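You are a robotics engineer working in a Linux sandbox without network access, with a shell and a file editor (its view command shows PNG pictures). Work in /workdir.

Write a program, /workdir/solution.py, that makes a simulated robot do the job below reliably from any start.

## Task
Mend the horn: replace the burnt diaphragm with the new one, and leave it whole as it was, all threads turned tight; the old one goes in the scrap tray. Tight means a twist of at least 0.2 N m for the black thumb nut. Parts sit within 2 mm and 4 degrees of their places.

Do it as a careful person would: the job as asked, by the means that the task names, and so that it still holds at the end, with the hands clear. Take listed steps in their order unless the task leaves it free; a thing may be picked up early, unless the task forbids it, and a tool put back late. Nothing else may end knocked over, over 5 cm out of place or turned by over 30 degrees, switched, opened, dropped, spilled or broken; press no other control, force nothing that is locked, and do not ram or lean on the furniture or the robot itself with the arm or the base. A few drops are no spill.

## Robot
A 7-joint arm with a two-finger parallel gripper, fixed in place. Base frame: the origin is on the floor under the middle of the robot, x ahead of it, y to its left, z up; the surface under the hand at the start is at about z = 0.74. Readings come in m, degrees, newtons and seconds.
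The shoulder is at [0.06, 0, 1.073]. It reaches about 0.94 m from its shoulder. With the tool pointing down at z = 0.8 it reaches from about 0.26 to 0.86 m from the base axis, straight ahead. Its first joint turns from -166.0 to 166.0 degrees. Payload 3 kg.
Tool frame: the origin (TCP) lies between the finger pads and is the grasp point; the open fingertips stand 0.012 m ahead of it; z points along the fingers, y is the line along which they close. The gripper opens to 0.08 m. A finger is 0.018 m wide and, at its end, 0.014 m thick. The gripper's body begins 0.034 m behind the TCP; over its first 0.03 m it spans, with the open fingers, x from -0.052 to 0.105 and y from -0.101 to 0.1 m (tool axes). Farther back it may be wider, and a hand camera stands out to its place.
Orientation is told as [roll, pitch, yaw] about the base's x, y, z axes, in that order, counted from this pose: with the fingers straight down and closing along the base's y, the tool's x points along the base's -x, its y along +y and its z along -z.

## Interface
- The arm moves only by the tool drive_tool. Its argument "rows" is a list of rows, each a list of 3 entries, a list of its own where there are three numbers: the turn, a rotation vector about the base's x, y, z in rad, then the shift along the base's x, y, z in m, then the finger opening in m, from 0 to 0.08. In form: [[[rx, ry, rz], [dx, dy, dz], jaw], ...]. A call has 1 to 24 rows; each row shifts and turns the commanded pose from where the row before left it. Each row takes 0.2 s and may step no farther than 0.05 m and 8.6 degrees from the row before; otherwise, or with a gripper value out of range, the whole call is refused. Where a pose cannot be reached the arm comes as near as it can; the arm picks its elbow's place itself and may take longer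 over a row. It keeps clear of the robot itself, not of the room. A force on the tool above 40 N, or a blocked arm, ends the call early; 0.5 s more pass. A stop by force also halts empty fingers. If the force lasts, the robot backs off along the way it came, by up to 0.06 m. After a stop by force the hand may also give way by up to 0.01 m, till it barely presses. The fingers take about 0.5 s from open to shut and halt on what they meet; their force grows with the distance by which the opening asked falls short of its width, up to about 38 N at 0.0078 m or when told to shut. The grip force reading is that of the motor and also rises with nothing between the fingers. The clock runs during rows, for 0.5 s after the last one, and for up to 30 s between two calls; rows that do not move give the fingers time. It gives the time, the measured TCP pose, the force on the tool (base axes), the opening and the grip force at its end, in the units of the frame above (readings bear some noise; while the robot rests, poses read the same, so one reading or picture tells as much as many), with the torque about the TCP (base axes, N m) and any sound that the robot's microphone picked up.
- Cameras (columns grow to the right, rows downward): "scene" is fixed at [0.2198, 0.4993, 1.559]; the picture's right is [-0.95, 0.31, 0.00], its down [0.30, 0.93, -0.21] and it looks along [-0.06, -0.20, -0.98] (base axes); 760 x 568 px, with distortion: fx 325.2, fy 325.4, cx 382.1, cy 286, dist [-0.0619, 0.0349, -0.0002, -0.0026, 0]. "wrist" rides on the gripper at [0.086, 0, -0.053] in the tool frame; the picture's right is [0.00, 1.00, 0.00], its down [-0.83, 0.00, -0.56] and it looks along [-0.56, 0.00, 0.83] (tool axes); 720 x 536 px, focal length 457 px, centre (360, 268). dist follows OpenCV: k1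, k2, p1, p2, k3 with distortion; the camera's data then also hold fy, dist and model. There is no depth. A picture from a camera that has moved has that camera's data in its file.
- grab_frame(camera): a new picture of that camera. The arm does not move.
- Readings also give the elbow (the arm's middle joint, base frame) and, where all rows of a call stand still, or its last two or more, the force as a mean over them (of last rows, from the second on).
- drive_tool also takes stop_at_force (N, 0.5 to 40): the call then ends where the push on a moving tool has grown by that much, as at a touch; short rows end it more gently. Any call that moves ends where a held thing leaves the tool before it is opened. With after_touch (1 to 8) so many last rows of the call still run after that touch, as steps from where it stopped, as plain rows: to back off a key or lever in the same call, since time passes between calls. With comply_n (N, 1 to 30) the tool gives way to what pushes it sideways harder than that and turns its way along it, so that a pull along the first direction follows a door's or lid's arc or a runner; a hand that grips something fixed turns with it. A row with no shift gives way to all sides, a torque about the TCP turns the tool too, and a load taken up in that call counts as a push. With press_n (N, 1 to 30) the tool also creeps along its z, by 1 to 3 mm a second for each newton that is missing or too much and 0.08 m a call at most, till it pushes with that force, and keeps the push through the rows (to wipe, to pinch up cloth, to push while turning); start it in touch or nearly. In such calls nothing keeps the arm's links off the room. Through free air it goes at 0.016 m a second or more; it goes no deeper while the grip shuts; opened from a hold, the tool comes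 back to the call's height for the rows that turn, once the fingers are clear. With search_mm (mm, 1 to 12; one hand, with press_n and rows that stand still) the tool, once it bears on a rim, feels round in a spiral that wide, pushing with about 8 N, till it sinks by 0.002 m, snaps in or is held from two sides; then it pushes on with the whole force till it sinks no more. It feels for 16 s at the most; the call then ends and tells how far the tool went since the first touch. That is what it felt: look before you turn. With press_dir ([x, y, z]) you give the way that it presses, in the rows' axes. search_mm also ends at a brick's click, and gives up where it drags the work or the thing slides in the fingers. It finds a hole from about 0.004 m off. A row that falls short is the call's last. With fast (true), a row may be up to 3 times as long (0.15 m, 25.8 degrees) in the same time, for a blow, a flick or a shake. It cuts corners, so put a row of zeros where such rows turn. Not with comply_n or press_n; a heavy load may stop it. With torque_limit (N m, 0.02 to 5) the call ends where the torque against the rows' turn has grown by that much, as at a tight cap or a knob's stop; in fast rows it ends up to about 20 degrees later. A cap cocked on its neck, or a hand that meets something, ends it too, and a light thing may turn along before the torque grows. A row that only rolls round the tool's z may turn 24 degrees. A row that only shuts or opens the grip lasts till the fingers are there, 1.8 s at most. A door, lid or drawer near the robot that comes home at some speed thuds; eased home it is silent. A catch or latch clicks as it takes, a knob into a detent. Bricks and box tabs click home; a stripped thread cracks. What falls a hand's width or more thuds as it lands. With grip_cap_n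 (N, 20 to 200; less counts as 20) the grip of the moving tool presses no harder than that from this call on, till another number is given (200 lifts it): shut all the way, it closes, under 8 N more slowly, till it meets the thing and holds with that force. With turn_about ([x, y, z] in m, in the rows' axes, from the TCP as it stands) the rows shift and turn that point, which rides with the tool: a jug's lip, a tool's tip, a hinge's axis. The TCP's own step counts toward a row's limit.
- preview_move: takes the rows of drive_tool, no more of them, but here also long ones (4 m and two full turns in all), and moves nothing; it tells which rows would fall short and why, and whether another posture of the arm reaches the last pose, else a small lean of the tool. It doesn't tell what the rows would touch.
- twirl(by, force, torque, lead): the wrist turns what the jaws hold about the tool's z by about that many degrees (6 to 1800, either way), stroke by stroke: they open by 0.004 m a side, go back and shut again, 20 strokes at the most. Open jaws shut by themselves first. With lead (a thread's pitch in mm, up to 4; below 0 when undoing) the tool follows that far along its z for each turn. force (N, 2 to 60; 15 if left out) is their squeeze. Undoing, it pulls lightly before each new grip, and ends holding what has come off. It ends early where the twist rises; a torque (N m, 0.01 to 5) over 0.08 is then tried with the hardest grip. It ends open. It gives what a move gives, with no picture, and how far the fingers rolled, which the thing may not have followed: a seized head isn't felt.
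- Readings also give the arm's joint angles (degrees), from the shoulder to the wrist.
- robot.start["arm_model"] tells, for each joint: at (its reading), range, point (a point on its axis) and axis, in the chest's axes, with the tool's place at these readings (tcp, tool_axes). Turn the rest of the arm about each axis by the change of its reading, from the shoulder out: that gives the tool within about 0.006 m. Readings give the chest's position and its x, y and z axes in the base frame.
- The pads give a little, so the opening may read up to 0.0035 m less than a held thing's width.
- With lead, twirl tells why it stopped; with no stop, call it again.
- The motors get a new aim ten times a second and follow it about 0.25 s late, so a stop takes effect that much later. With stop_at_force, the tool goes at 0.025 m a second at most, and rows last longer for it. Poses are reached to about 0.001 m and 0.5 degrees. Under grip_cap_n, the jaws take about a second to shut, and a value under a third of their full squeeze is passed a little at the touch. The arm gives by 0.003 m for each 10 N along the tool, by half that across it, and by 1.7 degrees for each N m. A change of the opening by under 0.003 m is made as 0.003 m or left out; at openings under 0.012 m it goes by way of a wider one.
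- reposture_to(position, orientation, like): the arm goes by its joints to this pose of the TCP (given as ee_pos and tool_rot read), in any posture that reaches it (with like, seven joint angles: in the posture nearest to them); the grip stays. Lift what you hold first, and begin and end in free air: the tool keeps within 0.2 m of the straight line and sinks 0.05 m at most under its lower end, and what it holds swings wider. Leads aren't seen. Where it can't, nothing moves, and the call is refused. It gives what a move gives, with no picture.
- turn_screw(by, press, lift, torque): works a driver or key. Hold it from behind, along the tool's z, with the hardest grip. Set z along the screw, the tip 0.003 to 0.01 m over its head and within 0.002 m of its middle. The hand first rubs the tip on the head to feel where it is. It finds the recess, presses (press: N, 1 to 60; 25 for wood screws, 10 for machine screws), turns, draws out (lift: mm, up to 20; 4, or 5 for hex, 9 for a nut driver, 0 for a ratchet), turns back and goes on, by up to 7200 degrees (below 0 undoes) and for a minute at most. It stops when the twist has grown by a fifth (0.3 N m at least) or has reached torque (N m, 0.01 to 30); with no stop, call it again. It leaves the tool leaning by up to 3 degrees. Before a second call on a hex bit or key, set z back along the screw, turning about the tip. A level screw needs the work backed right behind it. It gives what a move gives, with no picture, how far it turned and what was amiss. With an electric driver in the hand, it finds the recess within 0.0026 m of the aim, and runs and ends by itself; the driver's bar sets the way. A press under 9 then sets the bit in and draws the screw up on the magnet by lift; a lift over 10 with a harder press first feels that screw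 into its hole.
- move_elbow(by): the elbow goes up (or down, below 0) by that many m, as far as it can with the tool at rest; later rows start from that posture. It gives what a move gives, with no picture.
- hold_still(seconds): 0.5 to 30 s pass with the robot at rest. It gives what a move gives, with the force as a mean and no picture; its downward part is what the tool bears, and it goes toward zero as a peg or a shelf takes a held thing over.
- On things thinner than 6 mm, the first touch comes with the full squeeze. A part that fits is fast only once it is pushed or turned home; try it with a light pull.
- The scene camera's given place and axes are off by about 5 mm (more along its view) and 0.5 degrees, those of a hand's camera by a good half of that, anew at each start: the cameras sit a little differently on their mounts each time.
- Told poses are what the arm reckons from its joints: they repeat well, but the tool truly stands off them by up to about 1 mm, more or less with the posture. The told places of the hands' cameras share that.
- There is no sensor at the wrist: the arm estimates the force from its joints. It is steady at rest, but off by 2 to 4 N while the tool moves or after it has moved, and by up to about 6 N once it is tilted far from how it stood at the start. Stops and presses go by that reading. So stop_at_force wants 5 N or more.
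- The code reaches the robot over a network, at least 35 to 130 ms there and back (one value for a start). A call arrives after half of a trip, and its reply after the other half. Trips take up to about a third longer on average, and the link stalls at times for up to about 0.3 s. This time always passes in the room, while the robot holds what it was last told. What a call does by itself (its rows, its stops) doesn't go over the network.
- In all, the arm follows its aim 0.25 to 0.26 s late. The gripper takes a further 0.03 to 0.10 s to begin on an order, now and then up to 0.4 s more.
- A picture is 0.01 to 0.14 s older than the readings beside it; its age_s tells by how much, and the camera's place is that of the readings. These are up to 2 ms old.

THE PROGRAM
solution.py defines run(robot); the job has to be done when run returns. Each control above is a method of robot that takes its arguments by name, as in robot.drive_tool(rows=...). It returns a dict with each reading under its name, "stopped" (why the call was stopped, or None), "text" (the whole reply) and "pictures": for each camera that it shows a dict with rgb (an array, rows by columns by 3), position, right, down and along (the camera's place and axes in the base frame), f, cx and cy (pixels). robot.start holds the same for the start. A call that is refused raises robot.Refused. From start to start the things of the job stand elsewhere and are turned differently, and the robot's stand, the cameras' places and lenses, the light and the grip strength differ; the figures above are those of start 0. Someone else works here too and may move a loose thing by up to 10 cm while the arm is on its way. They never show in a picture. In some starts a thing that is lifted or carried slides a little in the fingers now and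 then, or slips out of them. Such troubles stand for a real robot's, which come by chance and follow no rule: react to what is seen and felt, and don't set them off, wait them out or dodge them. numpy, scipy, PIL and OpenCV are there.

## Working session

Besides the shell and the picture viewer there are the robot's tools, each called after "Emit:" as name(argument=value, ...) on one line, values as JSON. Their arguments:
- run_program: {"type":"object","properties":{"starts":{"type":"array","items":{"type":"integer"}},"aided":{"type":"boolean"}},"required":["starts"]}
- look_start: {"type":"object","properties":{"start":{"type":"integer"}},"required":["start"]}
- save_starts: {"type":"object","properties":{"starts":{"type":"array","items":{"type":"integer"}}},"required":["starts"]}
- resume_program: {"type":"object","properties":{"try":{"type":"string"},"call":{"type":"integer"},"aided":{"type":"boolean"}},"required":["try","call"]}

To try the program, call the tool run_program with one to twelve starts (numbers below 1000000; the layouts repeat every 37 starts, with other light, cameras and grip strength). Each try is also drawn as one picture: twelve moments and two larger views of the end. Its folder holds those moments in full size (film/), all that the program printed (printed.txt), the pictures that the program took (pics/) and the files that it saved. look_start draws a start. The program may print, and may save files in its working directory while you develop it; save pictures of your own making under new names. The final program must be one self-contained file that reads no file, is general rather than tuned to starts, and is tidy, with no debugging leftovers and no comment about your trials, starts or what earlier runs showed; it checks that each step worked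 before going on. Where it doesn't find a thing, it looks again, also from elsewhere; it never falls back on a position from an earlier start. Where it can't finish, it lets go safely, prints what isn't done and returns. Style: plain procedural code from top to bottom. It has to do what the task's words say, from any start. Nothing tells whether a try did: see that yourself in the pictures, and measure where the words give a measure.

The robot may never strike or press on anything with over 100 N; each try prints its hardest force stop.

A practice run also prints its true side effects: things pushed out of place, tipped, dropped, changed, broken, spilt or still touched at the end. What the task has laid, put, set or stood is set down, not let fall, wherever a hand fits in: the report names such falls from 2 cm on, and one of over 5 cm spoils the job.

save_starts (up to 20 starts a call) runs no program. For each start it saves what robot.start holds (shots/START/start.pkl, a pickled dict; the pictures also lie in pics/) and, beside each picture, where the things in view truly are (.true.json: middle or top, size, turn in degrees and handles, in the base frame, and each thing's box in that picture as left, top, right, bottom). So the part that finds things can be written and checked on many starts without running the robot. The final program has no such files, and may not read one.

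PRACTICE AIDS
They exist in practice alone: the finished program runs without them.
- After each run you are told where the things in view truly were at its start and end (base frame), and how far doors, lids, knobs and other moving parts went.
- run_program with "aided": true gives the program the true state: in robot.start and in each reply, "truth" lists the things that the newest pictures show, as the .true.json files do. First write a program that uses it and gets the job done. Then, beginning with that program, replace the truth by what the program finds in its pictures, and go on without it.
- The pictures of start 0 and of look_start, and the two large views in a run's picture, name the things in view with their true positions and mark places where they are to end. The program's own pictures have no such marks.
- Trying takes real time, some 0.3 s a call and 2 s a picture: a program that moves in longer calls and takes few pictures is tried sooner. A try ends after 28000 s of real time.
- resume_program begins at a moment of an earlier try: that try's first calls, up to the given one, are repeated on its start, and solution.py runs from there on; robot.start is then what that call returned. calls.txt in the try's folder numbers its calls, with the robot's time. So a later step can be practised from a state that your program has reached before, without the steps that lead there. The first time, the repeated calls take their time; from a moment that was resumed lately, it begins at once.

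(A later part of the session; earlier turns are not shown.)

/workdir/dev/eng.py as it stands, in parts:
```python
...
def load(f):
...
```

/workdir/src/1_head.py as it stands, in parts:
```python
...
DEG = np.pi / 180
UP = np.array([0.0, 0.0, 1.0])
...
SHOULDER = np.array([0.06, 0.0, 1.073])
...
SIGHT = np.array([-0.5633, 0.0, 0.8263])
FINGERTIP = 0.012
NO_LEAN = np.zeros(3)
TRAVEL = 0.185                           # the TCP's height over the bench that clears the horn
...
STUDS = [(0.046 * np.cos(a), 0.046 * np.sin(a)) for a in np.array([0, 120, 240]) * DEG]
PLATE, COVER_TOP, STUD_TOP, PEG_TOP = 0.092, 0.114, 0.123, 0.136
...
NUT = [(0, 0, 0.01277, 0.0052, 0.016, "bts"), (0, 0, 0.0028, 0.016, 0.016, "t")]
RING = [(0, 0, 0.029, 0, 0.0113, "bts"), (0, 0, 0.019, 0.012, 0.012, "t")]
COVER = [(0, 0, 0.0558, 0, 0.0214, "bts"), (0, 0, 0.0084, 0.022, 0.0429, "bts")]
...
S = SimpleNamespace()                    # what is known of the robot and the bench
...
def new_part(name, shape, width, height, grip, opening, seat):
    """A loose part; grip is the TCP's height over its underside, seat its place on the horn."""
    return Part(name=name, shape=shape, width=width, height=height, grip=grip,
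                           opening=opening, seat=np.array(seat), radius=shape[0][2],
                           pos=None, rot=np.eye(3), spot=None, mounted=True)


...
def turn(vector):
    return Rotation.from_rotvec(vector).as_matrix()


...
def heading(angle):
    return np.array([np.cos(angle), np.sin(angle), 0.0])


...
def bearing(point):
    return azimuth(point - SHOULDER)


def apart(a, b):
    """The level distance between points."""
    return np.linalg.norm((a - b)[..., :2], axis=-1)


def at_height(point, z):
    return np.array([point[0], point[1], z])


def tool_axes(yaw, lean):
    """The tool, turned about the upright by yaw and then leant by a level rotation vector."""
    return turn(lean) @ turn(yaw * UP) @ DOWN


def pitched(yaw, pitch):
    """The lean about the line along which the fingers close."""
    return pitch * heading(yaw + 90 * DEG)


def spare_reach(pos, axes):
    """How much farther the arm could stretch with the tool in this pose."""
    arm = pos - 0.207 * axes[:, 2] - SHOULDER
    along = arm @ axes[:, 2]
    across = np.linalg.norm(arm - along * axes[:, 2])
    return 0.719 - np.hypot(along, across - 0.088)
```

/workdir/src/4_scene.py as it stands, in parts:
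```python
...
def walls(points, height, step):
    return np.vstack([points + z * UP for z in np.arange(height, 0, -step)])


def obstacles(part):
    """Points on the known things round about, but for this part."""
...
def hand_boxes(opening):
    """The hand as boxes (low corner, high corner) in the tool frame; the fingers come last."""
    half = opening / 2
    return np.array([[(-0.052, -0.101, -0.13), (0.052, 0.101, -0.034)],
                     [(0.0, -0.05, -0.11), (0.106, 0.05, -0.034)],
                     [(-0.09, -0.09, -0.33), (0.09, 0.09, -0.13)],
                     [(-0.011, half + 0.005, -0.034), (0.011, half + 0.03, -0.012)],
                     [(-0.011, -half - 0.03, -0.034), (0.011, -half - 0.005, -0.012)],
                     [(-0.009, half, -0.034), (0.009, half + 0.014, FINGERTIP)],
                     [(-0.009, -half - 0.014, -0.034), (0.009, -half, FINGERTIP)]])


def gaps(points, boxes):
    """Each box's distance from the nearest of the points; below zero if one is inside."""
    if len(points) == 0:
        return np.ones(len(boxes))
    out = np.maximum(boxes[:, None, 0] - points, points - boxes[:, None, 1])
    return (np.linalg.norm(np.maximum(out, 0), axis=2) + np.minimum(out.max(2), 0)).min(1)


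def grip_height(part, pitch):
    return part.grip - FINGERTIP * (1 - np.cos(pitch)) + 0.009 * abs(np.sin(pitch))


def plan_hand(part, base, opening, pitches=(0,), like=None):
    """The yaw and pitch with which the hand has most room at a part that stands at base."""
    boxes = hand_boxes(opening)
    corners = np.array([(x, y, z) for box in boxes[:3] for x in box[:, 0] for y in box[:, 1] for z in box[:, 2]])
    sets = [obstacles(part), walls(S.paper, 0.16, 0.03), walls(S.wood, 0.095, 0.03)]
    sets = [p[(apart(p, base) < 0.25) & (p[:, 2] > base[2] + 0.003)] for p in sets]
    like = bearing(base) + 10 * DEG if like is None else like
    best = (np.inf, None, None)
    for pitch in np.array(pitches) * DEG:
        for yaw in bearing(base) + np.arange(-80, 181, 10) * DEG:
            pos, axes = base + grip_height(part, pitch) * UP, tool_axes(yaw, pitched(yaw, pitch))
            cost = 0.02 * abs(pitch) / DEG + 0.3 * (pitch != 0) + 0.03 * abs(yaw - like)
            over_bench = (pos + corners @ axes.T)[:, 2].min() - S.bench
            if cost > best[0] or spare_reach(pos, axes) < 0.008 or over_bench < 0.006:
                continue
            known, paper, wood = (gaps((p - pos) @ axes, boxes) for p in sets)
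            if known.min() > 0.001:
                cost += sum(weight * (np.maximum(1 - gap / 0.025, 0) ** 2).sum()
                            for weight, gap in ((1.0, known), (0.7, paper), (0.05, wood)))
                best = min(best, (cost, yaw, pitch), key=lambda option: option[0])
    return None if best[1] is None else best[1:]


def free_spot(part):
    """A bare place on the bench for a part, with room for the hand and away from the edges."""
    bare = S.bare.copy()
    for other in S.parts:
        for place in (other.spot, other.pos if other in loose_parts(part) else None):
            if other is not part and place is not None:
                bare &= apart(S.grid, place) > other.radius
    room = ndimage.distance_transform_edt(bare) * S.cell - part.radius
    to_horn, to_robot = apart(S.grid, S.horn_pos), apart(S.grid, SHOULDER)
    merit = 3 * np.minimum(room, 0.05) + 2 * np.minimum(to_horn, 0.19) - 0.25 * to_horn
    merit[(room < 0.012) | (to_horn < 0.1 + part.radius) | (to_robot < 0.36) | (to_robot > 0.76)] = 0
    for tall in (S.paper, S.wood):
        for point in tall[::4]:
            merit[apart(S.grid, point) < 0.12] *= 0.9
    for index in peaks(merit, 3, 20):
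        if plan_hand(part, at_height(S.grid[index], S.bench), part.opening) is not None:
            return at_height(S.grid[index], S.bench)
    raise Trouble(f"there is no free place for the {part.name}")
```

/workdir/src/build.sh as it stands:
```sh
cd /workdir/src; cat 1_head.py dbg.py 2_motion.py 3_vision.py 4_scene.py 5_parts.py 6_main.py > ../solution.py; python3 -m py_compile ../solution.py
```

```bash
cd /workdir; cat src/5_parts.py src/6_main.py
```

```text
# ---------------------------------------------------------------- finding loose parts

def full_shape(part):
    return part.shape + HOLES if part is S.cover else part.shape


def support_heights(point):
    """The heights at which a part may rest over this point."""
    if apart(point, S.horn_pos) < 0.06:
        return [S.bench + (COVER_TOP if S.cover.mounted else PLATE)]
    return [S.bench + TRAY_FLOOR * in_tray(point)]


def looks_like(part, view, pos, rot):
    """Whether the colours at this pose are the part's."""
    def colour(radius, z):
        pixels = project(view, pos + rim(radius, z) @ rot.T)
        seen = sample(view.clear, pixels) > 0
        return np.median(sample(view.log, pixels)[seen], axis=0) if seen.sum() > 10 else np.full(3, np.nan)

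    if part in S.nuts:
        return colour(0.009, 0.008)[1] < colour(0.03, 0)[1]
    if part is S.cover:
        return abs(np.ptp(colour(0.03, 0.022))) < 0.4
    ring, dome = colour(0.024, 0.012), colour(0.012, 0.016)
    note("  ring colours", part.name, ring, dome)
    return ring[0] - ring[1] > 0.4


def see_part(part, view, span):
    """Update a loose part's pose if the picture shows it within span of where it was."""
    shape, view = full_shape(part), past_held(view)
    starts = likely_poses([view], shape, part.pos, span + part.radius + 0.01, 0.001 + span / 400, 6)
    best = None
    for pos, rot in [(part.pos, part.rot)] + [s for s in starts if apart(s[0], part.pos) < span]:
        if pos is not part.pos:
            pos = at_height(pos, support_heights(pos)[0])
        found = fit([view], shape, pos, rot, [0.003, 0.003, 0.0005, 0, 0, 3 * DEG * (part is S.cover)], reach=6)
        taken = any(apart(found.pos, other.pos) < other.radius for other in loose_parts(part) if other.shape is part.shape)
        note("  see", part.name, found.score, found.count, found.pos, taken)
        if found.score > 0.45 and found.count > 50 and not taken and looks_like(part, view, found.pos, found.rot):
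            if best is None or found.score > best.score:
                best = found
            if found.score > 0.55 and apart(found.pos, part.pos) < 0.005:
                break
    if best is not None:
        part.pos, part.rot = best.pos, like_turn(best.rot, part.rot)
    return best is not None


def search_part(part):
    """Look for a loose part: first round where it was, then all over the bench."""
    if part.pos is not None:
        for side in (0, 70):
            view = look_at(part.pos, 0.36, bearing(part.pos) + side * DEG, 10 * DEG)
            if see_part(part, view, 0.2):
                return
    for side in (0, 22, -22, 44, -44):
        angle = bearing(S.horn_pos) + side * DEG
        part.pos, part.rot = at_height(SHOULDER + 0.63 * heading(angle), S.bench), np.eye(3)
        if see_part(part, overview(angle), 0.35):
            return
    part.pos = None
    raise Trouble(f"the {part.name} was not found")


def see_held(view):
    """Update the pose of the part in the hand."""
    part = S.held
    pos, rot = S.pos + S.axes @ S.held_pos, S.axes @ S.held_rot
    give = [0.0015, 0.0015, 0.0015, 1.5 * DEG, 1.5 * DEG, 2 * DEG * (part is S.cover)]
    found = fit([view], full_shape(part), pos, rot, give, pivot=part.grip)
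    note("  held", part.name, found.score, found.count, (S.axes.T @ (found.pos - S.pos)) * 1e3, S.axes.T @ found.rot[:, 2] / DEG, azimuth((rot.T @ found.rot)[:, 0]) / DEG)
    if found.score > 0.4 and part not in S.nuts:
        S.held_pos, S.held_rot = S.axes.T @ (found.pos - S.pos), S.axes.T @ found.rot


# ---------------------------------------------------------------- picking and placing

def hold(part, pos, rot):
    """Note that the shut fingers hold the part, which has this pose."""
    S.held, S.held_pos, S.held_rot = part, S.axes.T @ (pos - S.pos), S.axes.T @ rot
    S.held_pos[1] -= (S.held_pos + part.grip * S.held_rot[:, 2])[1]


def let_go():
    """Open a little, note where the part stays, and rise."""
    part, S.held = S.held, None
    part.pos = S.pos + S.axes @ S.held_pos
    part.rot = turn(azimuth((S.axes @ S.held_rot)[:, 0]) * UP)
    set_jaw(part.width + 0.01)
    move(S.pos + 0.05 * UP)


def close_on(part, pos, yaw, lean):
    """Come down over a part with open fingers and shut them."""
    line_up(pos + (part.height - part.grip + FINGERTIP + 0.004) * UP, yaw, lean)
    if feel_to(pos, 8) and S.pos[2] > pos[2] + 0.002:
        raise Trouble(f"the fingers met something over the {part.name}")
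    line_up(pos, yaw, lean)
    set_jaw(0.0)
    if abs(S.width - part.width + 0.001) > 0.003:
        set_jaw(part.opening)
        raise Trouble(f"the fingers missed the {part.name}")


def pick_up(part):
    if part.pos is None and not part.mounted:
        search_part(part)
    for _ in range(5):
        if part.mounted:
            part.pos, part.rot = seat_of(part), S.horn_rot
        plan = plan_hand(part, part.pos, part.opening, (0, -4, -8, -12, -16, -20, 5, 10, 15, 20, 25, 30, 35))
        if plan is None:
            raise Trouble(f"the hand cannot get at the {part.name}")
        yaw, pitch = plan
        note(" pick", part.name, part.pos, (yaw - bearing(part.pos)) / DEG, pitch / DEG)
        lean, before = pitched(yaw, pitch), part.pos
        travel(part.pos + (part.grip + 0.05) * UP, yaw, lean, part.opening)
        raise_elbow()
        view = wrist_view()
        if part.mounted:
            see_horn(view)
            part.pos, part.rot = seat_of(part), S.horn_rot
        if not see_part(part, view, 0.02) and not part.mounted:
            search_part(part)
        elif apart(part.pos, before) < 0.008:
            break
    else:
        raise Trouble(f"the {part.name} does not stay where it was seen")
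    close_on(part, part.pos + grip_height(part, pitch) * UP, yaw, lean)
    hold(part, part.pos, part.rot)
    start = S.pos
    if feel_to(start + (0.036 if part.mounted else 0.012) * UP, 15):
        move(start)
        let_go()
        raise Trouble(f"the {part.name} does not come free")
    part.mounted = False


def pose_to_put(base, yaw):
    """The tool's position and lean, at this yaw, that hold the part upright at base."""
    lean = swing(tool_axes(yaw, NO_LEAN) @ S.held_rot[:, 2], UP)
    return base - tool_axes(yaw, lean) @ S.held_pos, lean


def carry_over(base, yaw):
    """Bring the part in the hand over a place and see how it sits in the fingers."""
    pos, lean = pose_to_put(base, yaw)
    travel(pos + 0.05 * UP, yaw, lean)
    raise_elbow()
    view = wrist_view()
    see_held(view)
    return view


def set_down(base):
    """Set the part in the hand down on the bench or in the tray."""
    part = S.held
    pitch = np.arctan2(S.held_rot[0, 2], -S.held_rot[2, 2])
    plan = plan_hand(part, base, part.width + 0.01, [pitch / DEG])
    if plan is None:
        raise Trouble(f"the hand has no room to set the {part.name} down")
    yaw = plan[0]
    note(" set down", part.name, base, (yaw - bearing(base)) / DEG, pitch / DEG)
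    carry_over(base, yaw)
    pos, lean = pose_to_put(base, yaw)
    move(pos + 0.025 * UP, yaw, lean)
    touched = feel_to(pos - 0.008 * UP)
    note("  touch", touched, (S.pos - pos) * 1e3)
    if not touched or S.pos[2] > pos[2] + 0.007:
        S.bare &= apart(S.grid, base) > part.radius
        part.spot = None
        raise Trouble(f"the {part.name} did not come to rest on its place")
    let_go()
    part.pos[2] = base[2]
    if not see_part(part, wrist_view(), 0.02):
        raise Trouble(f"the {part.name} is not where it was set down")


def park(part):
    """Take a part to a free place on the bench."""
    if S.held is not part:
        pick_up(part)
    part.spot = free_spot(part)
    set_down(part.spot)


def scrap(part):
    """Lay a part in the scrap tray."""
    if S.held is not part:
        pick_up(part)
    find_tray()
    set_down(S.tray_pos + TRAY_FLOOR * UP)
    find_tray()
    if not in_tray(part.pos, part.radius):
        raise Trouble(f"the {part.name} is not in the tray")


def take_upright(part):
    """Have a part in the hand with its axis along the tool's, by a second grip if need be."""
    if S.held is not part:
        pick_up(part)
    if -S.held_rot[2, 2] < np.cos(3 * DEG):
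        park(part)
        pick_up(part)


def slide_home(pos, slack):
    """Lower the part in the hand to pos, feeling for the way in if it bears on a rim."""
    feel_to(pos - 0.003 * UP)
    note("  first touch", (S.pos - pos) * 1e3)
    if S.pos[2] > pos[2] + slack:
        drive([row()] * 24, press_n=8, search_mm=4)
        note("searched", (S.pos - pos) * 1e3)
    if S.pos[2] > pos[2] + slack:
        raise Trouble(f"the {S.held.name} does not go on")


def mount(part):
    """Put the new diaphragm on its boss, or the cover over the studs."""
    take_upright(part)

    def yaw_to_fit():
        seat, horn_yaw = seat_of(part), azimuth(S.horn_rot[:, 0])
        if part is not S.cover:
            return bearing(seat) + wrap(horn_yaw - bearing(seat), 60 * DEG)
        side = wrap(horn_yaw - azimuth((DOWN @ S.held_rot)[:, 0]) - bearing(seat) - 45 * DEG)
        return bearing(seat) + 45 * DEG + (side if abs(side) < 130 * DEG else wrap(side, 120 * DEG))

    see_horn(carry_over(seat_of(part) + 0.012 * UP, yaw_to_fit()))
    yaw = S.yaw + wrap(yaw_to_fit() - S.yaw, 60 * DEG)
    pos, lean = pose_to_put(seat_of(part), yaw)
    line_up(pos + (STUD_TOP - PLATE + 0.003 if part is S.cover else 0.011) * UP, yaw, lean)
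    slide_home(pos, 0.002)
    let_go()
    view = wrist_view()
    found = fit([view], part.shape, seat_of(part), np.eye(3), [0.002, 0.002, 0.002, 2 * DEG, 2 * DEG, 0])
    note("mounted", part.name, found.score, (found.pos - seat_of(part)) * 1e3, found.rot[:, 2] / DEG)
    if found.score < 0.4 or np.linalg.norm(found.pos - seat_of(part)) > 0.002 or found.rot[2, 2] < np.cos(2.5 * DEG):
        raise Trouble(f"the {part.name} does not sit on its place")
    part.mounted, part.spot = True, None


# ---------------------------------------------------------------- threads

def wind(way, lean, angle=180, jaw=0.0, step=22.5):
    """Rows that roll the tool about its own axis; way 1 undoes and -1 does up."""
    return [row(-tool_axes(0, lean)[:, 2] * way * step * DEG, jaw=jaw)] * round(angle / step)


def stroke(way, lean, rise, new_grip=True):
    """Turn the nut half a turn, after taking a new grip that much higher."""
    rows = [row(shift=rise * UP)]
    if new_grip:
        rows += [row(jaw=0.036)] + wind(-way, lean, jaw=0.036) + [row(jaw=0.0)]
    stopped = drive(rows + wind(way, lean) + [row(jaw=0.0)])
    if stopped or not 0.021 < S.width < 0.028:
        raise Trouble(f"the nut could not be turned: {stopped}")


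def comes_along(pull):
    """Pull on the nut lightly; it follows if it is not on its thread."""
    before = S.pos[2]
    drive([row(shift=pull * UP), row()])
    note("  pull", (S.pos[2] - before) * 1e3)
    return S.pos[2] - before > pull / 2


def grip_on_stud(nut, side):
    """Grip a nut that is on its stud; returns the tool's lean."""
    pos = seat_of(nut) + nut.grip * UP
    yaw, lean = bearing(pos) + side * DEG, lean_to_reach(pos)
    travel(pos + 0.05 * UP, yaw, lean, nut.opening)
    raise_elbow()
    see_horn(wrist_view())
    close_on(nut, seat_of(nut) + nut.grip * UP, yaw, lean)
    return lean


def take_off(nut):
    """Undo a nut and park it."""
    if nut.mounted:
        lean = grip_on_stud(nut, -45)
        rise = 0.0
        for nut.strokes in range(1, 25):
            stroke(1, lean, rise, nut.strokes > 1)
            if comes_along(0.003):
                break
            rise = THREAD_PITCH / 2 * (nut.strokes < 14) - 0.003
        else:
            raise Trouble("a nut does not come off its thread")
        note("off after", nut.strokes)
        nut.mounted = False
        hold(nut, S.pos + nut.grip * S.axes[:, 2], S.axes @ DOWN)
        if feel_to(S.pos + 0.012 * UP, 15):
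            raise Trouble("a nut catches on its stud")
    park(nut)


def start_thread(nut):
    """Set a nut on its stud and turn it until the thread holds it; returns the tool's lean."""
    take_upright(nut)
    top = seat_of(nut) + (STUD_TOP - COVER_TOP) * UP
    yaw, lean = bearing(top) + 135 * DEG, lean_to_reach(top + nut.grip * UP)
    travel(top + (nut.grip + 0.04) * UP, yaw, lean)
    raise_elbow()
    view = wrist_view()
    see_held(view)
    see_horn(view)
    pos = seat_of(nut) + (STUD_TOP - COVER_TOP) * UP - tool_axes(yaw, lean) @ S.held_pos
    line_up(pos + 0.004 * UP, yaw, lean)
    slide_home(pos - 0.003 * UP, 0.0015)
    rise = -0.0012
    for count in range(5):
        stroke(-1, lean, rise, count > 0)
        if not comes_along(0.003):
            S.held, nut.mounted, nut.spot = None, True, None
            return lean
        rise = -0.003
    raise Trouble("a nut does not take its thread")


def put_on(nut):
    """Screw a nut down and turn it tight."""
    if nut.mounted:
        lean = grip_on_stud(nut, 135)
    else:
        lean = start_thread(nut)
        rise = 0.0012 - 0.003
        for _ in range(nut.strokes - 3):
            stroke(-1, lean, rise - THREAD_PITCH / 2)
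            rise = 0.0
        drive([row(jaw=0.036)] + wind(1, lean, jaw=0.036))
    for _ in range(4):
        reading = take_reading(S.robot.twirl(by=720, lead=THREAD_PITCH * 1000, force=20, torque=0.3))
        note("twirl", reading.get("fingers rolled"), reading)
        S.jaw = S.width
        if "torque asked" in (reading["stopped"] or ""):
            break
    else:
        raise Trouble("a nut does not get tight")
    move(S.pos + 0.05 * UP, jaw=nut.opening)
    lean = grip_on_stud(nut, 45)
    for _ in range(6):
        drive(wind(-1, lean, 6, step=2) + [row()] * 2)
        note("  tighten", S.reading["ft_torque"][2])
    set_jaw(nut.opening)
    move(S.pos + 0.05 * UP)
    found = fit([wrist_view()], NUT, seat_of(nut), np.eye(3), [0.0003, 0.0003, 0.003, 0, 0, 0])
    note("nut down", found.score, (found.pos - seat_of(nut)) * 1e3)
    if found.pos[2] > seat_of(nut)[2] + 0.002:
        raise Trouble("a nut is not all the way down")


# ---------------------------------------------------------------- the job

def survey():
    """Find the horn, the bare bench, the tray and the new diaphragm."""
    set_jaw(0.0)
    find_horn()
    close_views = calibrate()
    wide_views = [overview(bearing(S.horn_pos) + side * DEG) for side in (-22, 2, 26)]
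    map_bench(wide_views + close_views)
    if not any(see_tray(view) for view in wide_views[::-1]):
        find_tray()
    S.new.pos = S.horn_pos
    if not any(see_part(S.new, view, 0.45) for view in wide_views):
        S.new.pos = None
        search_part(S.new)
    S.cover.spot = free_spot(S.cover)
    note("survey", S.tray_pos, S.new.pos, S.cover.spot)


def back_off():
    """After a step went wrong: free the fingers of anything fixed, and rise."""
    if S.held is None and S.jaw == 0.0 and S.width > 0.005:
        set_jaw(min(S.width + 0.01, 0.08))
    move(at_height(S.pos, max(S.pos[2], S.bench + TRAVEL)))


def attempt(step, *arguments):
    """Do a step, beginning it anew when something goes wrong."""
    for tries_left in range(5, -1, -1):
        try:
            if tries_left < 5:
                back_off()
            return step(*arguments)
        except (Trouble, S.robot.Refused) as trouble:
            print(f"{trouble}")
            note(" TROUBLE", trouble)
            if tries_left == 0:
                raise


def withdraw():
    """Set down whatever is in the hand and take the hand away."""
    back_off()
    if S.held is not None:
        park(S.held)
    move(at_height(S.pos, max(S.pos[2], S.bench + 0.3)))


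def run(robot):
    vars(S).update(robot=robot, held=None, camera=np.zeros(6), bench=0.74, jaw=0.08, tray_pos=None)
    S.nuts = [new_part("thumb nut", NUT, 0.026, 0.016, 0.015, 0.04, (x, y, COVER_TOP)) for x, y in STUDS]
    S.cover = new_part("cover", COVER, 0.017, 0.044, 0.037, 0.04, (0, 0, PLATE))
    S.old = new_part("burnt diaphragm", RING, 0.058, 0.018, 0.014, 0.076, (0, 0, PLATE))
    S.new = new_part("new diaphragm", RING, 0.058, 0.018, 0.014, 0.076, (0, 0, PLATE))
    S.new.mounted = False
    S.parts = S.nuts + [S.cover, S.old, S.new]
    take_reading(robot.start)
    hook(robot)

    steps = [("look the bench over", survey)]
    steps += [(f"undo nut {i + 1}", take_off, nut) for i, nut in enumerate(S.nuts)]
    steps += [("lift the cover off", park, S.cover), ("scrap the burnt diaphragm", scrap, S.old),
              ("seat the new diaphragm", mount, S.new), ("put the cover back", mount, S.cover)]
    steps += [(f"tighten nut {i + 1}", put_on, nut) for i, nut in enumerate(S.nuts)]
    try:
        while steps:
            note("==", steps[0][0], S.reading["time"])
            attempt(*steps[0][1:])
            steps.pop(0)
        print("The horn is mended.")
    except (Trouble, robot.Refused):
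        print("Not done: " + "; ".join(step[0] for step in steps) + ".")
    try:
        attempt(withdraw)
    except (Trouble, robot.Refused):
        print("The hand could not be taken clear.")
```

```bash
cd /workdir; cat dev/t3.py dev/common.py; cat src/survey_test.py; ls runs/014_start15 runs/014_start15/pics | head -50; nproc; ls shots | head -50
```

```text
exec(open('common.py').read()); exec(open('../src/2_motion.py').read()); exec(open('../src/4_scene.py').read()); exec(open('../src/5_parts.py').read())
def note(*a): pass
def init():
    vars(S).update(held=None, bench=0.74, tray_pos=None)
    S.nuts = [new_part("thumb nut", NUT, 0.026, 0.016, 0.015, 0.04, (x, y, COVER_TOP)) for x, y in STUDS]
    S.cover = new_part("cover", COVER, 0.017, 0.044, 0.037, 0.04, (0, 0, PLATE))
    S.old = new_part("burnt diaphragm", RING, 0.058, 0.018, 0.014, 0.076, (0, 0, PLATE))
    S.new = new_part("new diaphragm", RING, 0.058, 0.018, 0.014, 0.076, (0, 0, PLATE))
    S.new.mounted = False
    S.parts = S.nuts + [S.cover, S.old, S.new]
ims=[]
for s in (1,2,5,7,10,12,15,22,24,28,32,35):
    init(); d=f'../runs/014_start{s}'; h=pickle.load(open(d+'/h.pkl','rb')); F=sorted(glob.glob(d+'/pics/*wrist.png')); V=[wview(f) for f in F[1:4]+F[5:9]]
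    S.horn_pos=at_height(h['h'],0.74); S.horn_rot=np.eye(3); t0=time.time()
    map_bench(V); ok=[see_tray(v) for v in V[:3]]; S.new.pos=S.horn_pos; ok2=any(see_part(S.new,v,0.45) for v in V[:3]); t1=time.time()
    S.cover.spot=free_spot(S.cover)
    for n in S.nuts: n.spot=n.pos=free_spot(n); n.mounted=False
    S.cover.pos=S.cover.spot; S.cover.mounted=False; t2=time.time()
    pl=plan_hand(S.new,S.new.pos,0.076,(0, -4, -8, -12, -16, -20, 5, 10, 15, 20, 25, 30, 35)); S.new.spot=free_spot(S.new)
    print(s,ok,S.tray_pos,round(S.tray_yaw/DEG),ok2,S.new.pos,round(apart(S.new.pos,SHOULDER),3),pl and (round((pl[0]-bearing(S.new.pos))/DEG),pl[1]/DEG),round(t1-t0,1),round(t2-t1,1),round(time.time()-t2,1))
    im=np.dstack([S.bare*110]*3).astype('u1'); im=cv2.resize(im,None,fx=1.8,fy=1.8,interpolation=0)
    px=lambda p:tuple(int(v) for v in ((p-S.grid[0,0])[:2]/S.cell*1.8))
    for p in S.paper: cv2.circle(im,px(p),1,(255,255,255),-1)
    for p in S.wood: cv2.circle(im,px(p),1,(0,160,255),-1)
    for p in obstacles(None): cv2.circle(im,px(p),0,(0,255,0),-1)
    cv2.circle(im,px(S.new.spot),13,(0,0,255),1); cv2.circle(im,px(SHOULDER),5,(255,0,255),-1)
    if pl:
        ax=tool_axes(pl[0],pitched(*pl))
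        for b in hand_boxes(0.076)[:2]: cv2.polylines(im,[np.array([px(S.new.pos+ax@[x,y,b[1,2]]) for x,y in ((b[0,0],b[0,1]),(b[0,0],b[1,1]),(b[1,0],b[1,1]),(b[1,0],b[0,1]))])],True,(255,255,0))
    ims.append(im[::-1].copy())
tile(ims,4,'a.png')
import pickle,json,sys,time,glob
exec(open('/workdir/src/1_head.py').read()); exec(open('/workdir/src/3_vision.py').read())
np.set_printoptions(precision=4,suppress=True,linewidth=200)
def note(*a): print(*a)
def loadpic(f):
    p=json.load(open(f[:-4]+'.json')); p['rgb']=cv2.imread(f)[:,:,::-1].copy(); return p
def wview(f,width=0.08,cam=np.zeros(6)):
    p=loadpic(f); v=make_view(p)
    A=np.array([[0,1,0],[-0.8263,0,-0.5633],[-0.5633,0,0.8263]]).T
    S.axes=v.axes@A.T; S.pos=v.eye-S.axes@CAMERA; S.width=width; S.camera=cam
    S.robot=SimpleNamespace(grab_frame=lambda camera:{'pictures':{'wrist':p}})
    v=wrist_view(); v.rgb=p['rgb']; v.name=f; v.tool=(S.pos,S.axes); return v
def draw(v,items,sc=1,gamma=0.7):
    im=(255*(v.rgb[:,:,::-1]/255)**gamma*(0.6+0.4*v.clear[...,None])).astype('u1'); im=cv2.resize(im,None,fx=sc,fy=sc,interpolation=cv2.INTER_CUBIC)
    for shape,p,r in items:
        P,_=outline(shape,(v.eye-p)@r)
        for u,w in project(v,p+P@r.T): cv2.circle(im,(int(round((u+.5)*sc-.5)),int(round((w+.5)*sc-.5))),0 if sc<2 else 1,(0,255,0),-1)
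    return im
def tile(ims,cols,name):
    ims=list(ims)
    while len(ims)%cols: ims.append(ims[0]*0)
    cv2.imwrite('/workdir/view/'+name,np.vstack([np.hstack(ims[i:i+cols]) for i in range(0,len(ims),cols)]))
def run(robot):
    S.robot, S.held, S.camera, S.bench, S.jaw = robot, None, np.zeros(6), 0.74, 0.08
    S.yaw = bearing(np.array(robot.start["ee_pos"])) - (robot.start["joint angles"][6]) * DEG
    take_reading(robot.start)
    full=BODY+raised([(0,0,0.0558,0,0.0214,'t'),COVER[1]],[0,0,PLATE])+sum([raised(NUT,[x,y,COVER_TOP]) for x,y in STUDS],[])
    v=make_view(robot.start['pictures']['scene'])
    p,r=likely_poses([v],full,np.array([0.06,0,0.74]),0.9,0.003,8)[0]
    b=bearing(p); V=[]
    for d in (-22,0,25,50):
        yaw=b+d*DEG
        move(at_height(SHOULDER+0.5*heading(yaw),1.12),yaw,pitched(yaw,15*DEG)); V.append(wrist_view())
    F=[fit(V,full,p,r,[.005,.005,.005,0,0,.1],reach=5) for p,r in likely_poses(V,full,p,0.1,0.002,3)]
    note('horn',F[0].pos,[round(f.score,2) for f in F])
    h=F[0]; V=[]
    for d in (180,100,20,-60):
        V.append(look_at(h.pos+0.125*UP,0.165,b+d*DEG))
    f=fit(V,full,h.pos,h.rot,[.005,.005,0,0,0,.05],[.004]*3+[.006]*3,reach=16)
    note('cal',f.pos,f.score,f.camera*1e3)
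    S.camera=f.camera
    move(f.pos+0.17*UP,b,NO_LEAN,0.0); line_up(f.pos+0.16*UP,b,NO_LEAN)
    feel_to(f.pos+0.14*UP); note('touch',S.pos,S.pos[2]-PEG_TOP-FINGERTIP)
    move(f.pos+0.17*UP); wrist_view()
    pickle.dump(dict(h=f.pos,cam=f.camera),open('h.pkl','wb'))
runs/014_start15:
calls.txt
film
film.png
h.pkl
log.txt
pics
printed.txt
solution.py

runs/014_start15/pics:
000_scene.json
000_scene.png
000_wrist.json
000_wrist.png
002_wrist.json
002_wrist.png
005_wrist.json
005_wrist.png
007_wrist.json
007_wrist.png
009_wrist.json
009_wrist.png
012_wrist.json
012_wrist.png
014_wrist.json
014_wrist.png
017_wrist.json
017_wrist.png
019_wrist.json
019_wrist.png
025_wrist.json
025_wrist.png
2
0
1
10
11
12
13
14
15
16
17
18
19
2
20
21
22
23
24
25
26
27
28
29
3
30
31
32
33
34
35
36
4
5
6
7
8
9
```

```bash
cd /workdir; cat tab.txt | head -45; ls shots/15 shots/15/pics; cat shots/15/pics/*scene*.true.json | head -c 3000
```

```text
0 ee [0.0735, 0.4986, 1.1425] [0.0, 0.0, 0.0] cam [0.2198 0.4993 1.559 ] 325.2 456.8 None
     horn driver [([0.484, 0.447, 0.801], -1.0, 'w')] [0.176, 0.176, 0.123]
     diaphragm [([0.692, 0.478, 0.749], -23.0, 'w')] [0.058, 0.058, 0.018]
     driver cover [([0.484, 0.447, 0.854], -1.0, 'w')] [0.112, 0.112, 0.044]
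     black thumb nut [([0.485, 0.493, 0.862], -1.0, 'w'), ([0.444, 0.425, 0.862], -1.0, 'w'), ([0.523, 0.424, 0.862], -1.0, 'w')] [0.026, 0.026, 0.016]
     test speaker [([0.0, 0.635, 0.786], 0.0, 'w')] [0.23, 0.15, 0.093]
     blue plug [([0.024, 0.488, 0.747], 0.0, 'w')] [0.014, 0.014, 0.057]
     blue lead [([0.0, 0.364, 0.743], None, 'w')] None
     scrap tray [([0.28, 0.5, 0.752], 0.0, 'w')] [0.13, 0.11, 0.025]
1 ee [0.3196, 0.2266, 1.1384] [0.0, 0.2, 0.0] cam [0.0517 0.4988 1.3995] 313.3 456.8 None
     horn driver [([0.413, 0.607, 0.801], 1.0, 'w')] [0.176, 0.176, 0.123]
     diaphragm [([0.605, 0.52, 0.749], -151.0, 'w')] [0.058, 0.058, 0.018]
     driver cover [([0.413, 0.607, 0.854], 1.0, 'w')] [0.112, 0.112, 0.044]
     black thumb nut [([0.412, 0.653, 0.862], 1.0, 'w'), ([0.374, 0.583, 0.862], 1.0, 'w'), ([0.454, 0.585, 0.862], 1.0, 'w')] [0.026, 0.026, 0.016]
2 ee [0.4562, 0.2997, 1.1548] [0.0, 0.0, 0.1] cam [0.0518 0.6497 1.5595] 358.4 456.8 None
     horn driver [([0.445, 0.652, 0.801], 5.0, 'w')] [0.176, 0.176, 0.123]
     diaphragm [([0.371, 0.478, 0.749], -16.0, 'w')] [0.058, 0.058, 0.018]
     driver cover [([0.445, 0.652, 0.854], 5.0, 'w')] [0.112, 0.112, 0.044]
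     black thumb nut [([0.441, 0.698, 0.862], 5.0, 'w'), ([0.407, 0.625, 0.862], 5.0, 'w'), ([0.487, 0.632, 0.862], 5.0, 'w')] [0.026, 0.026, 0.016]
3 ee [0.3925, 0.1208, 1.0756] [0.0, 0.0, 0.0] cam [0.0519 0.6484 1.3999] 403.1 456.8 None
     horn driver [([0.537, 0.536, 0.801], 1.0, 'w')] [0.176, 0.176, 0.123]
     diaphragm [([0.518, 0.374, 0.749], -162.0, 'w')] [0.058, 0.058, 0.018]
     driver cover [([0.537, 0.536, 0.854], 1.0, 'w')] [0.112, 0.112, 0.044]
     black thumb nut [([0.536, 0.582, 0.862], 1.0, 'w'), ([0.498, 0.512, 0.862], 1.0, 'w'), ([0.577, 0.513, 0.862], 1.0, 'w')] [0.026, 0.026, 0.016]
4 ee [0.4378, 0.0667, 1.0869] [0.1, 0.0, 0.0] cam [0.2214 0.4988 1.3995] 312.8 456.8 None
     horn driver [([0.46, 0.395, 0.801], 0.0, 'w')] [0.176, 0.176, 0.123]
     diaphragm [([0.6, 0.472, 0.749], 27.0, 'w')] [0.058, 0.058, 0.018]
     driver cover [([0.46, 0.394, 0.854], 0.0, 'w')] [0.112, 0.112, 0.044]
     black thumb nut [([0.46, 0.441, 0.862], 0.0, 'w'), ([0.42, 0.371, 0.862], 0.0, 'w'), ([0.5, 0.372, 0.862], 0.0, 'w')] [0.026, 0.026, 0.016]
5 ee [0.4754, 0.0736, 1.1103] [0.0, 0.0, -0.2] cam [0.2216 0.6484 1.3998] 329.9 456.8 None
     horn driver [([0.536, 0.451, 0.801], 51.0, 'w')] [0.176, 0.176, 0.123]
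     diaphragm [([0.754, 0.504, 0.749], 65.0, 'w')] [0.058, 0.058, 0.018]
     driver cover [([0.536, 0.451, 0.854], 51.0, 'w')] [0.112, 0.112, 0.044]
     black thumb nut [([0.5, 0.479, 0.862], 51.0, 'w'), ([0.529, 0.405, 0.862], 51.0, 'w'), ([0.578, 0.468, 0.862], 51.0, 'w')] [0.026, 0.026, 0.016]
6 ee [0.3824, 0.2991, 1.1005] [0.0, 0.0, 0.0] cam [0.0522 0.501  1.4   ] 319.2 456.8 None
     horn driver [([0.539, 0.516, 0.801], -11.0, 'w')] [0.176, 0.176, 0.123]
     diaphragm [([0.732, 0.423, 0.749], -162.0, 'w')] [0.058, 0.058, 0.018]
     driver cover [([0.539, 0.516, 0.854], -11.0, 'w')] [0.112, 0.112, 0.044]
     black thumb nut [([0.548, 0.561, 0.862], -11.0, 'w'), ([0.496, 0.501, 0.862], -11.0, 'w'), ([0.574, 0.486, 0.862], -11.0, 'w')] [0.026, 0.026, 0.016]
     scrap tray [([0.28, 0.55, 0.752], 0.0, 'w')] [0.13, 0.11, 0.025]
7 ee [0.2787, 0.4857, 1.1559] [0.0, 0.0, 0.0] cam [ 0.2216 -0.4978  1.5601] 406.8 456.8 None
     horn driver [([0.443, 0.535, 0.801], 12.0, 'w')] [0.176, 0.176, 0.123]
     diaphragm [([0.663, 0.444, 0.749], -4.0, 'w')] [0.058, 0.058, 0.018]
     driver cover [([0.443, 0.535, 0.854], 12.0, 'w')] [0.112, 0.112, 0.044]
     black thumb nut [([0.434, 0.58, 0.862], 12.0, 'w'), ([0.409, 0.504, 0.862], 12.0, 'w'), ([0.487, 0.521, 0.862], 12.0, 'w')] [0.026, 0.026, 0.016]
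shots/15:
pics
start.pkl

shots/15/pics:
000_scene.json
000_scene.png
000_scene.true.json
000_wrist.json
000_wrist.png
000_wrist.true.json
{"time_s": 0.0, "things": [{"name": "horn driver", "centre": [0.59, 0.536, 0.801], "size": [0.176, 0.176, 0.123], "yaw": -1.0, "tilt": 0, "foot_top_z": [0.74, 0.863], "box": [518, 237, 574, 284]}, {"name": "diaphragm", "centre": [0.753, 0.473, 0.749], "size": [0.058, 0.058, 0.018], "yaw": 18.0, "tilt": 0, "foot_top_z": [0.74, 0.758], "box": [589, 281, 611, 297]}, {"name": "driver cover", "centre": [0.59, 0.536, 0.854], "size": [0.112, 0.112, 0.044], "yaw": -1.0, "tilt": 0, "foot_top_z": [0.832, 0.876], "box": [536, 226, 575, 255]}, {"name": "black thumb nut", "centre": [0.591, 0.582, 0.862], "size": [0.026, 0.026, 0.016], "yaw": -1.0, "tilt": 0, "foot_top_z": [0.854, 0.87], "box": [553, 222, 564, 230]}, {"name": "black thumb nut", "centre": [0.55, 0.514, 0.862], "size": [0.026, 0.026, 0.016], "yaw": -1.0, "tilt": 0, "foot_top_z": [0.854, 0.87], "box": [539, 232, 548, 241]}, {"name": "black thumb nut", "centre": [0.629, 0.512, 0.862], "size": [0.026, 0.026, 0.016], "yaw": -1.0, "tilt": 0, "foot_top_z": [0.854, 0.87], "box": [566, 238, 576, 247]}, {"name": "scrap tray", "top": [0.38, 0.55, 0.744], "size": [0.12, 0.1], "yaw": 0.0}, {"name": "blue plug", "centre": [0.076, 0.538, 0.747], "size": [0.014, 0.014, 0.057], "yaw": 0.0, "tilt": 90, "foot_top_z": [0.739, 0.754], "box": [392, 226, 398, 236]}, {"name": "blue plug", "centre": [0.124, 0.538, 0.747], "size": [0.014, 0.014, 0.057], "yaw": 0.0, "tilt": 90, "foot_top_z": [0.739, 0.754], "box": [405, 229, 411, 239]}, {"name": "test speaker", "centre": [0.1, 0.685, 0.786], "size": [0.23, 0.15, 0.093], "yaw": 0.0, "tilt": 0, "foot_top_z": [0.74, 0.833], "box": [378, 177, 450, 228]}, {"name":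 "yellow plug", "centre": [-0.006, 0.539, 0.747], "size": [0.014, 0.014, 0.057], "yaw": 0.0, "tilt": 90, "foot_top_z": [0.739, 0.754], "box": [370, 221, 376, 230]}, {"name": "blue lead", "centre": [0.1, 0.414, 0.743], "corners": [[0.083, 0.331, 0.742], [0.112, 0.329, 0.742], [0.124, 0.512, 0.747], [0.076, 0.512, 0.747]], "top_z": 0.747, "box": [375, 234, 406, 274]}, {"name": "crossover unit", "centre": [-0.165, 0.685, 0.777], "size": [0.26, 0.15, 0.075], "yaw": 0.0, "tilt": 0, "foot_top_z": [0.74, 0.815], "box": [314, 168, 386, 215]}]}
```

```bash
cd /workdir && python3 - <<'E'
import re
p='src/1_head.py'; s=open(p).read()
a=s.index('def spare_reach')
s=s[:a]+'''def wrist_frame(pos, axes):
    """The middle of the arm's wrist for this pose of the tool, and axes with x towards the shoulder."""
    back = pos - 0.207 * axes[:, 2]
    side = np.cross(axes[:, 2], SHOULDER - back)
    side /= np.linalg.norm(side)
    inward = np.cross(side, axes[:, 2])
    return back + 0.088 * inward, np.stack([inward, side, axes[:, 2]], 1)


def spare_reach(pos, axes):
    """How much farther the arm could stretch with the tool in this pose."""
    return 0.719 - np.linalg.norm(wrist_frame(pos, axes)[0] - SHOULDER)


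'''
open(p,'w').write(s)
p='src/4_scene.py'; s=open(p).read()
s=s.replace('''                     [(-0.09, -0.09, -0.33), (0.09, 0.09, -0.13)],
''','''                     [(-0.09, -0.05, -0.28), (0.05, 0.05, -0.11)],
''')
s=s.replace('''            known, paper, wood = (gaps((p - pos) @ axes, boxes) for p in sets)
''','''            wrist, wrist_axes = wrist_frame(pos, axes)
            known, paper, wood = (np.append(gaps((p - pos) @ axes, boxes), gaps((p - wrist) @ wrist_axes, WRIST))
                                  for p in sets)
''')
s=s.replace("(apart(p, base) < 0.25)","(apart(p, base) < 0.3)")
open(p,'w').write(s)
p='src/1_head.py'; s=open(p).read()
s=s.replace('''FINGERTIP = 0.012
''','''WRIST = np.array([[(-0.088, -0.11, -0.055), (0.055, 0.11, 0.05)]])  # a box round the wrist's middle
FINGERTIP = 0.012
''')
open(p,'w').write(s)
E
cat > dev/t4.py <<'E'
exec(open('common.py').read()); exec(open('../src/2_motion.py').read()); exec(open('../src/4_scene.py').read()); exec(open('../src/5_parts.py').read())
def note(*a): pass
def init():
    vars(S).update(held=None, bench=0.74, tray_pos=None)
    S.nuts = [new_part("thumb nut", NUT, 0.026, 0.016, 0.015, 0.04, (x, y, COVER_TOP)) for x, y in STUDS]
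    S.cover = new_part("cover", COVER, 0.017, 0.044, 0.037, 0.04, (0, 0, PLATE))
    S.old = new_part("burnt diaphragm", RING, 0.058, 0.018, 0.014, 0.076, (0, 0, PLATE))
    S.new = new_part("new diaphragm", RING, 0.058, 0.018, 0.014, 0.076, (0, 0, PLATE))
    S.new.mounted = False
    S.parts = S.nuts + [S.cover, S.old, S.new]
for s in range(37):
    init(); T={}
    for f in glob.glob(f'../shots/{s}/pics/*.true.json'):
        for t in json.load(open(f))['things']: T.setdefault(t['name'],t)
    if 'diaphragm' not in T or 'horn driver' not in T: print(s,'missing',list(T)); continue
    S.horn_pos=at_height(T['horn driver']['centre'],0.74); S.horn_rot=turn((T['horn driver']['yaw']+90)*DEG*UP)
    for p in S.parts: p.mounted=False
    S.new.pos=at_height(T['diaphragm']['centre'],0.74); S.paper=S.wood=np.zeros((0,3))
    lf=[t for n,t in T.items() if 'leaf' in n or 'card' in n or 'sheet' in n]
    pl=plan_hand(S.new,S.new.pos,0.076,(0, -4, -8, -12, -16, -20, 5, 10, 15, 20, 25, 30, 35))
    d=(S.horn_pos-S.new.pos)@turn(bearing(S.new.pos)*UP)
    out=''
    if pl:
        ax=tool_axes(pl[0],pitched(*pl)); pos=S.new.pos+grip_height(S.new,pl[1])*UP; w,wa=wrist_frame(pos,ax); o=obstacles(S.new)
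        out=(round((pl[0]-bearing(S.new.pos))/DEG),round(pl[1]/DEG),(gaps((o-pos)@ax,hand_boxes(0.076))[:3]*1e3).round(),(gaps((o-w)@wa,WRIST)*1e3).round(),round(spare_reach(pos,ax)*1e3))
    print(s,round(apart(S.new.pos,SHOULDER),3),d[:2],out,[(t['name'],t.get('centre')) for t in lf])
E
cd dev && python3 t4.py
```

```text
0 0.792 [-0.1846  0.1007] (10, -4, array([45., 35., 82.]), array([41.]), 19) []
1 0.753 [-0.0789  0.1955] (10, 0, array([ 44.,  79., 103.]), array([62.]), 44) []
2 0.57 [0.1862 0.0329] (10, 0, array([ 63., 109.,  52.]), array([149.]), 224) []
3 0.591 [0.1172 0.1135] (10, 0, array([25., 67., 32.]), array([84.]), 203) []
4 0.717 [-0.1561  0.0342] (140, 0, array([32., 68., 32.]), array([48.]), 80) []
5 0.858 [-0.2075  0.0852]  []
6 0.794 [-0.1138  0.1815] (10, -4, array([39., 70., 97.]), array([50.]), 17) []
7 0.749 [-0.1232  0.2037] (10, 0, array([ 55.,  93., 122.]), array([72.]), 49) []
8 0.828 [-0.0846  0.1758] (20, -16, array([30., 66., 92.]), array([66.]), 15) []
9 0.844 [-0.1466  0.1689] (10, -20, array([29., 54., 88.]), array([25.]), 11) []
10 0.833 [-0.1679  0.1711] (10, -16, array([ 44.,  63., 102.]), array([43.]), 13) []
11 0.766 [-0.1735  0.0436] (30, 0, array([22., 20., 60.]), array([48.]), 32) [('horn driver leaflet', [0.306, 0.736, 0.873])]
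12 0.798 [-0.1282  0.2212] (10, -4, array([ 66., 108., 138.]), array([76.]), 13) []
13 0.825 [-0.1806  0.1096] (10, -12, array([36., 23., 70.]), array([25.]), 10) []
14 0.803 [-0.154  -0.1426] (10, -4, array([51., 32., 82.]), array([45.]), 8) []
15 0.839 [-0.0991  0.1439] (30, -20, array([15., 49., 74.]), array([50.]), 9) []
16 0.411 [ 0.2404 -0.0081] (10, 0, array([103., 153.,  93.]), array([199.]), 377) []
17 0.518 [0.1158 0.1361] (10, 0, array([29., 75., 39.]), array([92.]), 275) []
18 0.709 [-0.1424  0.1385] (10, 0, array([30., 46., 78.]), array([48.]), 88) []
19 0.589 [0.0621 0.2013] (10, 0, array([39., 89., 86.]), array([89.]), 205) []
20 0.635 [0.1125 0.1393] (10, 0, array([27., 75., 40.]), array([83.]), 161) []
21 0.687 [-0.1838 -0.0371] (10, 0, array([62., 24., 86.]), array([49.]), 110) []
22 0.852 [-0.1071  0.1761] (180, 25, array([18., 79., 68.]), array([23.]), 15) []
23 0.83 [-0.1266  0.2034] (10, -16, array([ 45.,  86., 116.]), array([54.]), 16) []
24 0.799 [-0.1073  0.245 ] (10, -4, array([ 80., 127., 155.]), array([108.]), 12) []
25 0.801 [-0.1195  0.1815] (10, -4, array([40., 71., 99.]), array([54.]), 10) []
26 0.711 [-0.0935  0.2222] (10, 0, array([ 61., 105., 131.]), array([80.]), 86) []
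27 0.566 [0.0913 0.1455] (20, 0, array([26., 71., 31.]), array([87.]), 228) []
28 0.868 [-0.1437  0.2282] (160, 35, array([ 58., 132.,  66.]), array([44.]), 10) []
29 0.842 [-0.116   0.1473] (20, -20, array([13., 45., 72.]), array([28.]), 11) []
30 0.527 [0.1943 0.0525] (10, 0, array([ 73., 119.,  61.]), array([156.]), 266) []
31 0.842 [-0.1108  0.1589] (20, -20, array([20., 54., 82.]), array([45.]), 10) []
32 0.704 [-0.1219  0.1729] (10, 0, array([40., 67., 95.]), array([56.]), 93) []
33 0.704 [-0.1791 -0.031 ] (100, 0, array([23., 59., 80.]), array([49.]), 93) []
34 0.698 [-0.0581  0.2414] (10, 0, array([ 71., 117., 143.]), array([96.]), 98) []
35 0.779 [-0.2405  0.1461] (10, 0, array([101.,  93., 156.]), array([89.]), 19) []
36 0.713 [-0.1178  0.1382] (40, 0, array([23., 59., 80.]), array([48.]), 84) []
```

```bash
cd /workdir && python3 - <<'E'
p='src/1_head.py'; s=open(p).read()
s=s.replace('''WRIST = np.array([[(-0.088, -0.11, -0.055), (0.055, 0.11, 0.05)]])  # a box round the wrist's middle
''','''WRIST_AXLE, WRIST_RADIUS = np.array([[(0, -0.08, 0), (0, 0.08, 0)]]), 0.052
''')
open(p,'w').write(s)
p='src/4_scene.py'; s=open(p).read()
a=s.index('def grip_height'); b=s.index('def free_spot')
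s=s[:a]+'''def grip_point(part, base, yaw, pitch):
    """Where the TCP goes for a part that stands at base; a leaning hand takes it a little short."""
    height = part.grip - FINGERTIP * (1 - np.cos(pitch)) + 0.009 * abs(np.sin(pitch))
    return base + height * UP + 0.1 * part.width * np.sign(pitch) * heading(yaw)


def plan_hand(part, base, opening, pitches):
    """The yaw and pitch with which the hand has most room at a part that stands at base."""
    boxes = hand_boxes(opening)
    corners = np.array([(x, y, z) for box in boxes[:3] for x in box[:, 0] for y in box[:, 1] for z in box[:, 2]])
    sets = [obstacles(part), walls(S.paper, 0.16, 0.03), walls(S.wood, 0.095, 0.03)]
    sets = [p[(apart(p, base) < 0.3) & (p[:, 2] > base[2] + 0.003)] for p in sets]
    best = (np.inf, None, None)
    for pitch in sorted(pitches, key=abs):
        for side in np.arange(-80, 181, 10) * DEG:
            yaw = bearing(base) + side
            pos, axes = grip_point(part, base, yaw, pitch), tool_axes(yaw, pitched(yaw, pitch))
            cost = 0.02 * abs(pitch) / DEG + 0.3 * (pitch != 0) + 0.03 * abs(side - 10 * DEG)
            over_bench = (pos + corners @ axes.T)[:, 2].min() - S.bench
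            if cost > best[0] or spare_reach(pos, axes) < 0.005 or over_bench < 0.006:
                continue
            wrist, wrist_axes = wrist_frame(pos, axes)
            known, paper, wood = (np.append(gaps((p - pos) @ axes, boxes),
                                            gaps((p - wrist) @ wrist_axes, WRIST_AXLE) - WRIST_RADIUS) for p in sets)
            if known.min() > 0.001:
                cost += sum(weight * (np.maximum(1 - gap / 0.025, 0) ** 2).sum()
                            for weight, gap in ((1.0, known), (0.7, paper), (0.05, wood)))
                best = min(best, (cost, yaw, pitch), key=lambda option: option[0])
    return None if best[1] is None else best[1:]


'''+s[b:]
s=s.replace("at_height(S.grid[index], S.bench), part.opening) is not None","at_height(S.grid[index], S.bench), part.opening, [0]) is not None")
open(p,'w').write(s)
p='src/5_parts.py'; s=open(p).read()
s=s.replace("(0, -4, -8, -12, -16, -20, 5, 10, 15, 20, 25, 30, 35))","np.arange(-24, 37, 2) * DEG)")
s=s.replace("part.pos + grip_height(part, pitch) * UP","grip_point(part, part.pos, yaw, pitch)")
s=s.replace("[pitch / DEG])","[pitch])")
open(p,'w').write(s)
p='dev/t4.py'; s=open(p).read()
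s=s.replace("(0, -4, -8, -12, -16, -20, 5, 10, 15, 20, 25, 30, 35))","np.arange(-24, 37, 2) * DEG)").replace("S.new.pos+grip_height(S.new,pl[1])*UP","grip_point(S.new,S.new.pos,*pl)").replace("(gaps((o-w)@wa,WRIST)*1e3)","(gaps((o-w)@wa,WRIST_AXLE)*1e3-52)")
open(p,'w').write(s)
p='dev/t3.py'; s=open(p).read()
s=s.replace("(0, -4, -8, -12, -16, -20, 5, 10, 15, 20, 25, 30, 35))","np.arange(-24, 37, 2) * DEG)")
open(p,'w').write(s)
E
cd dev && time python3 t4.py | awk '$2>0.78'
```

```text
0 0.792 [-0.1846  0.1007] (10, 0, array([49., 41., 88.]), array([72.]), 6) []
5 0.858 [-0.2075  0.0852] (10, -22, array([38., 13., 60.]), array([8.]), 8) []
6 0.794 [-0.1138  0.1815] (10, -2, array([40., 71., 97.]), array([59.]), 16) []
8 0.828 [-0.0846  0.1758] (10, -10, array([26., 59., 84.]), array([69.]), 7) []
9 0.844 [-0.1466  0.1689] (10, -16, array([31., 55., 89.]), array([37.]), 7) []
10 0.833 [-0.1679  0.1711] (10, -12, array([ 44.,  64., 103.]), array([56.]), 8) []
12 0.798 [-0.1282  0.2212] (10, -2, array([ 66., 109., 138.]), array([87.]), 12) []
13 0.825 [-0.1806  0.1096] (10, -10, array([36., 25., 69.]), array([33.]), 10) []
14 0.803 [-0.154  -0.1426] (10, -2, array([49., 31., 81.]), array([55.]), 8) []
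15 0.839 [-0.0991  0.1439] (30, -16, array([15., 51., 74.]), array([57.]), 6) []
22 0.852 [-0.1071  0.1761] (0, -18, array([20., 39., 71.]), array([39.]), 5) []
23 0.83 [-0.1266  0.2034] (10, -10, array([ 48.,  88., 117.]), array([65.]), 5) []
24 0.799 [-0.1073  0.245 ] (10, -2, array([ 81., 128., 155.]), array([115.]), 12) []
25 0.801 [-0.1195  0.1815] (10, -2, array([41., 72., 99.]), array([63.]), 9) []
28 0.868 [-0.1437  0.2282] (170, 26, array([ 65., 137.,  96.]), array([55.]), 5) []
29 0.842 [-0.116   0.1473] (30, -18, array([25., 58., 83.]), array([43.]), 8) []
31 0.842 [-0.1108  0.1589] (20, -16, array([23., 57., 83.]), array([56.]), 7) []
real	0m2.209s
user	0m2.269s
sys	0m0.066s
```

```bash
cd /workdir && sh src/build.sh
```

```text
(no output)
```

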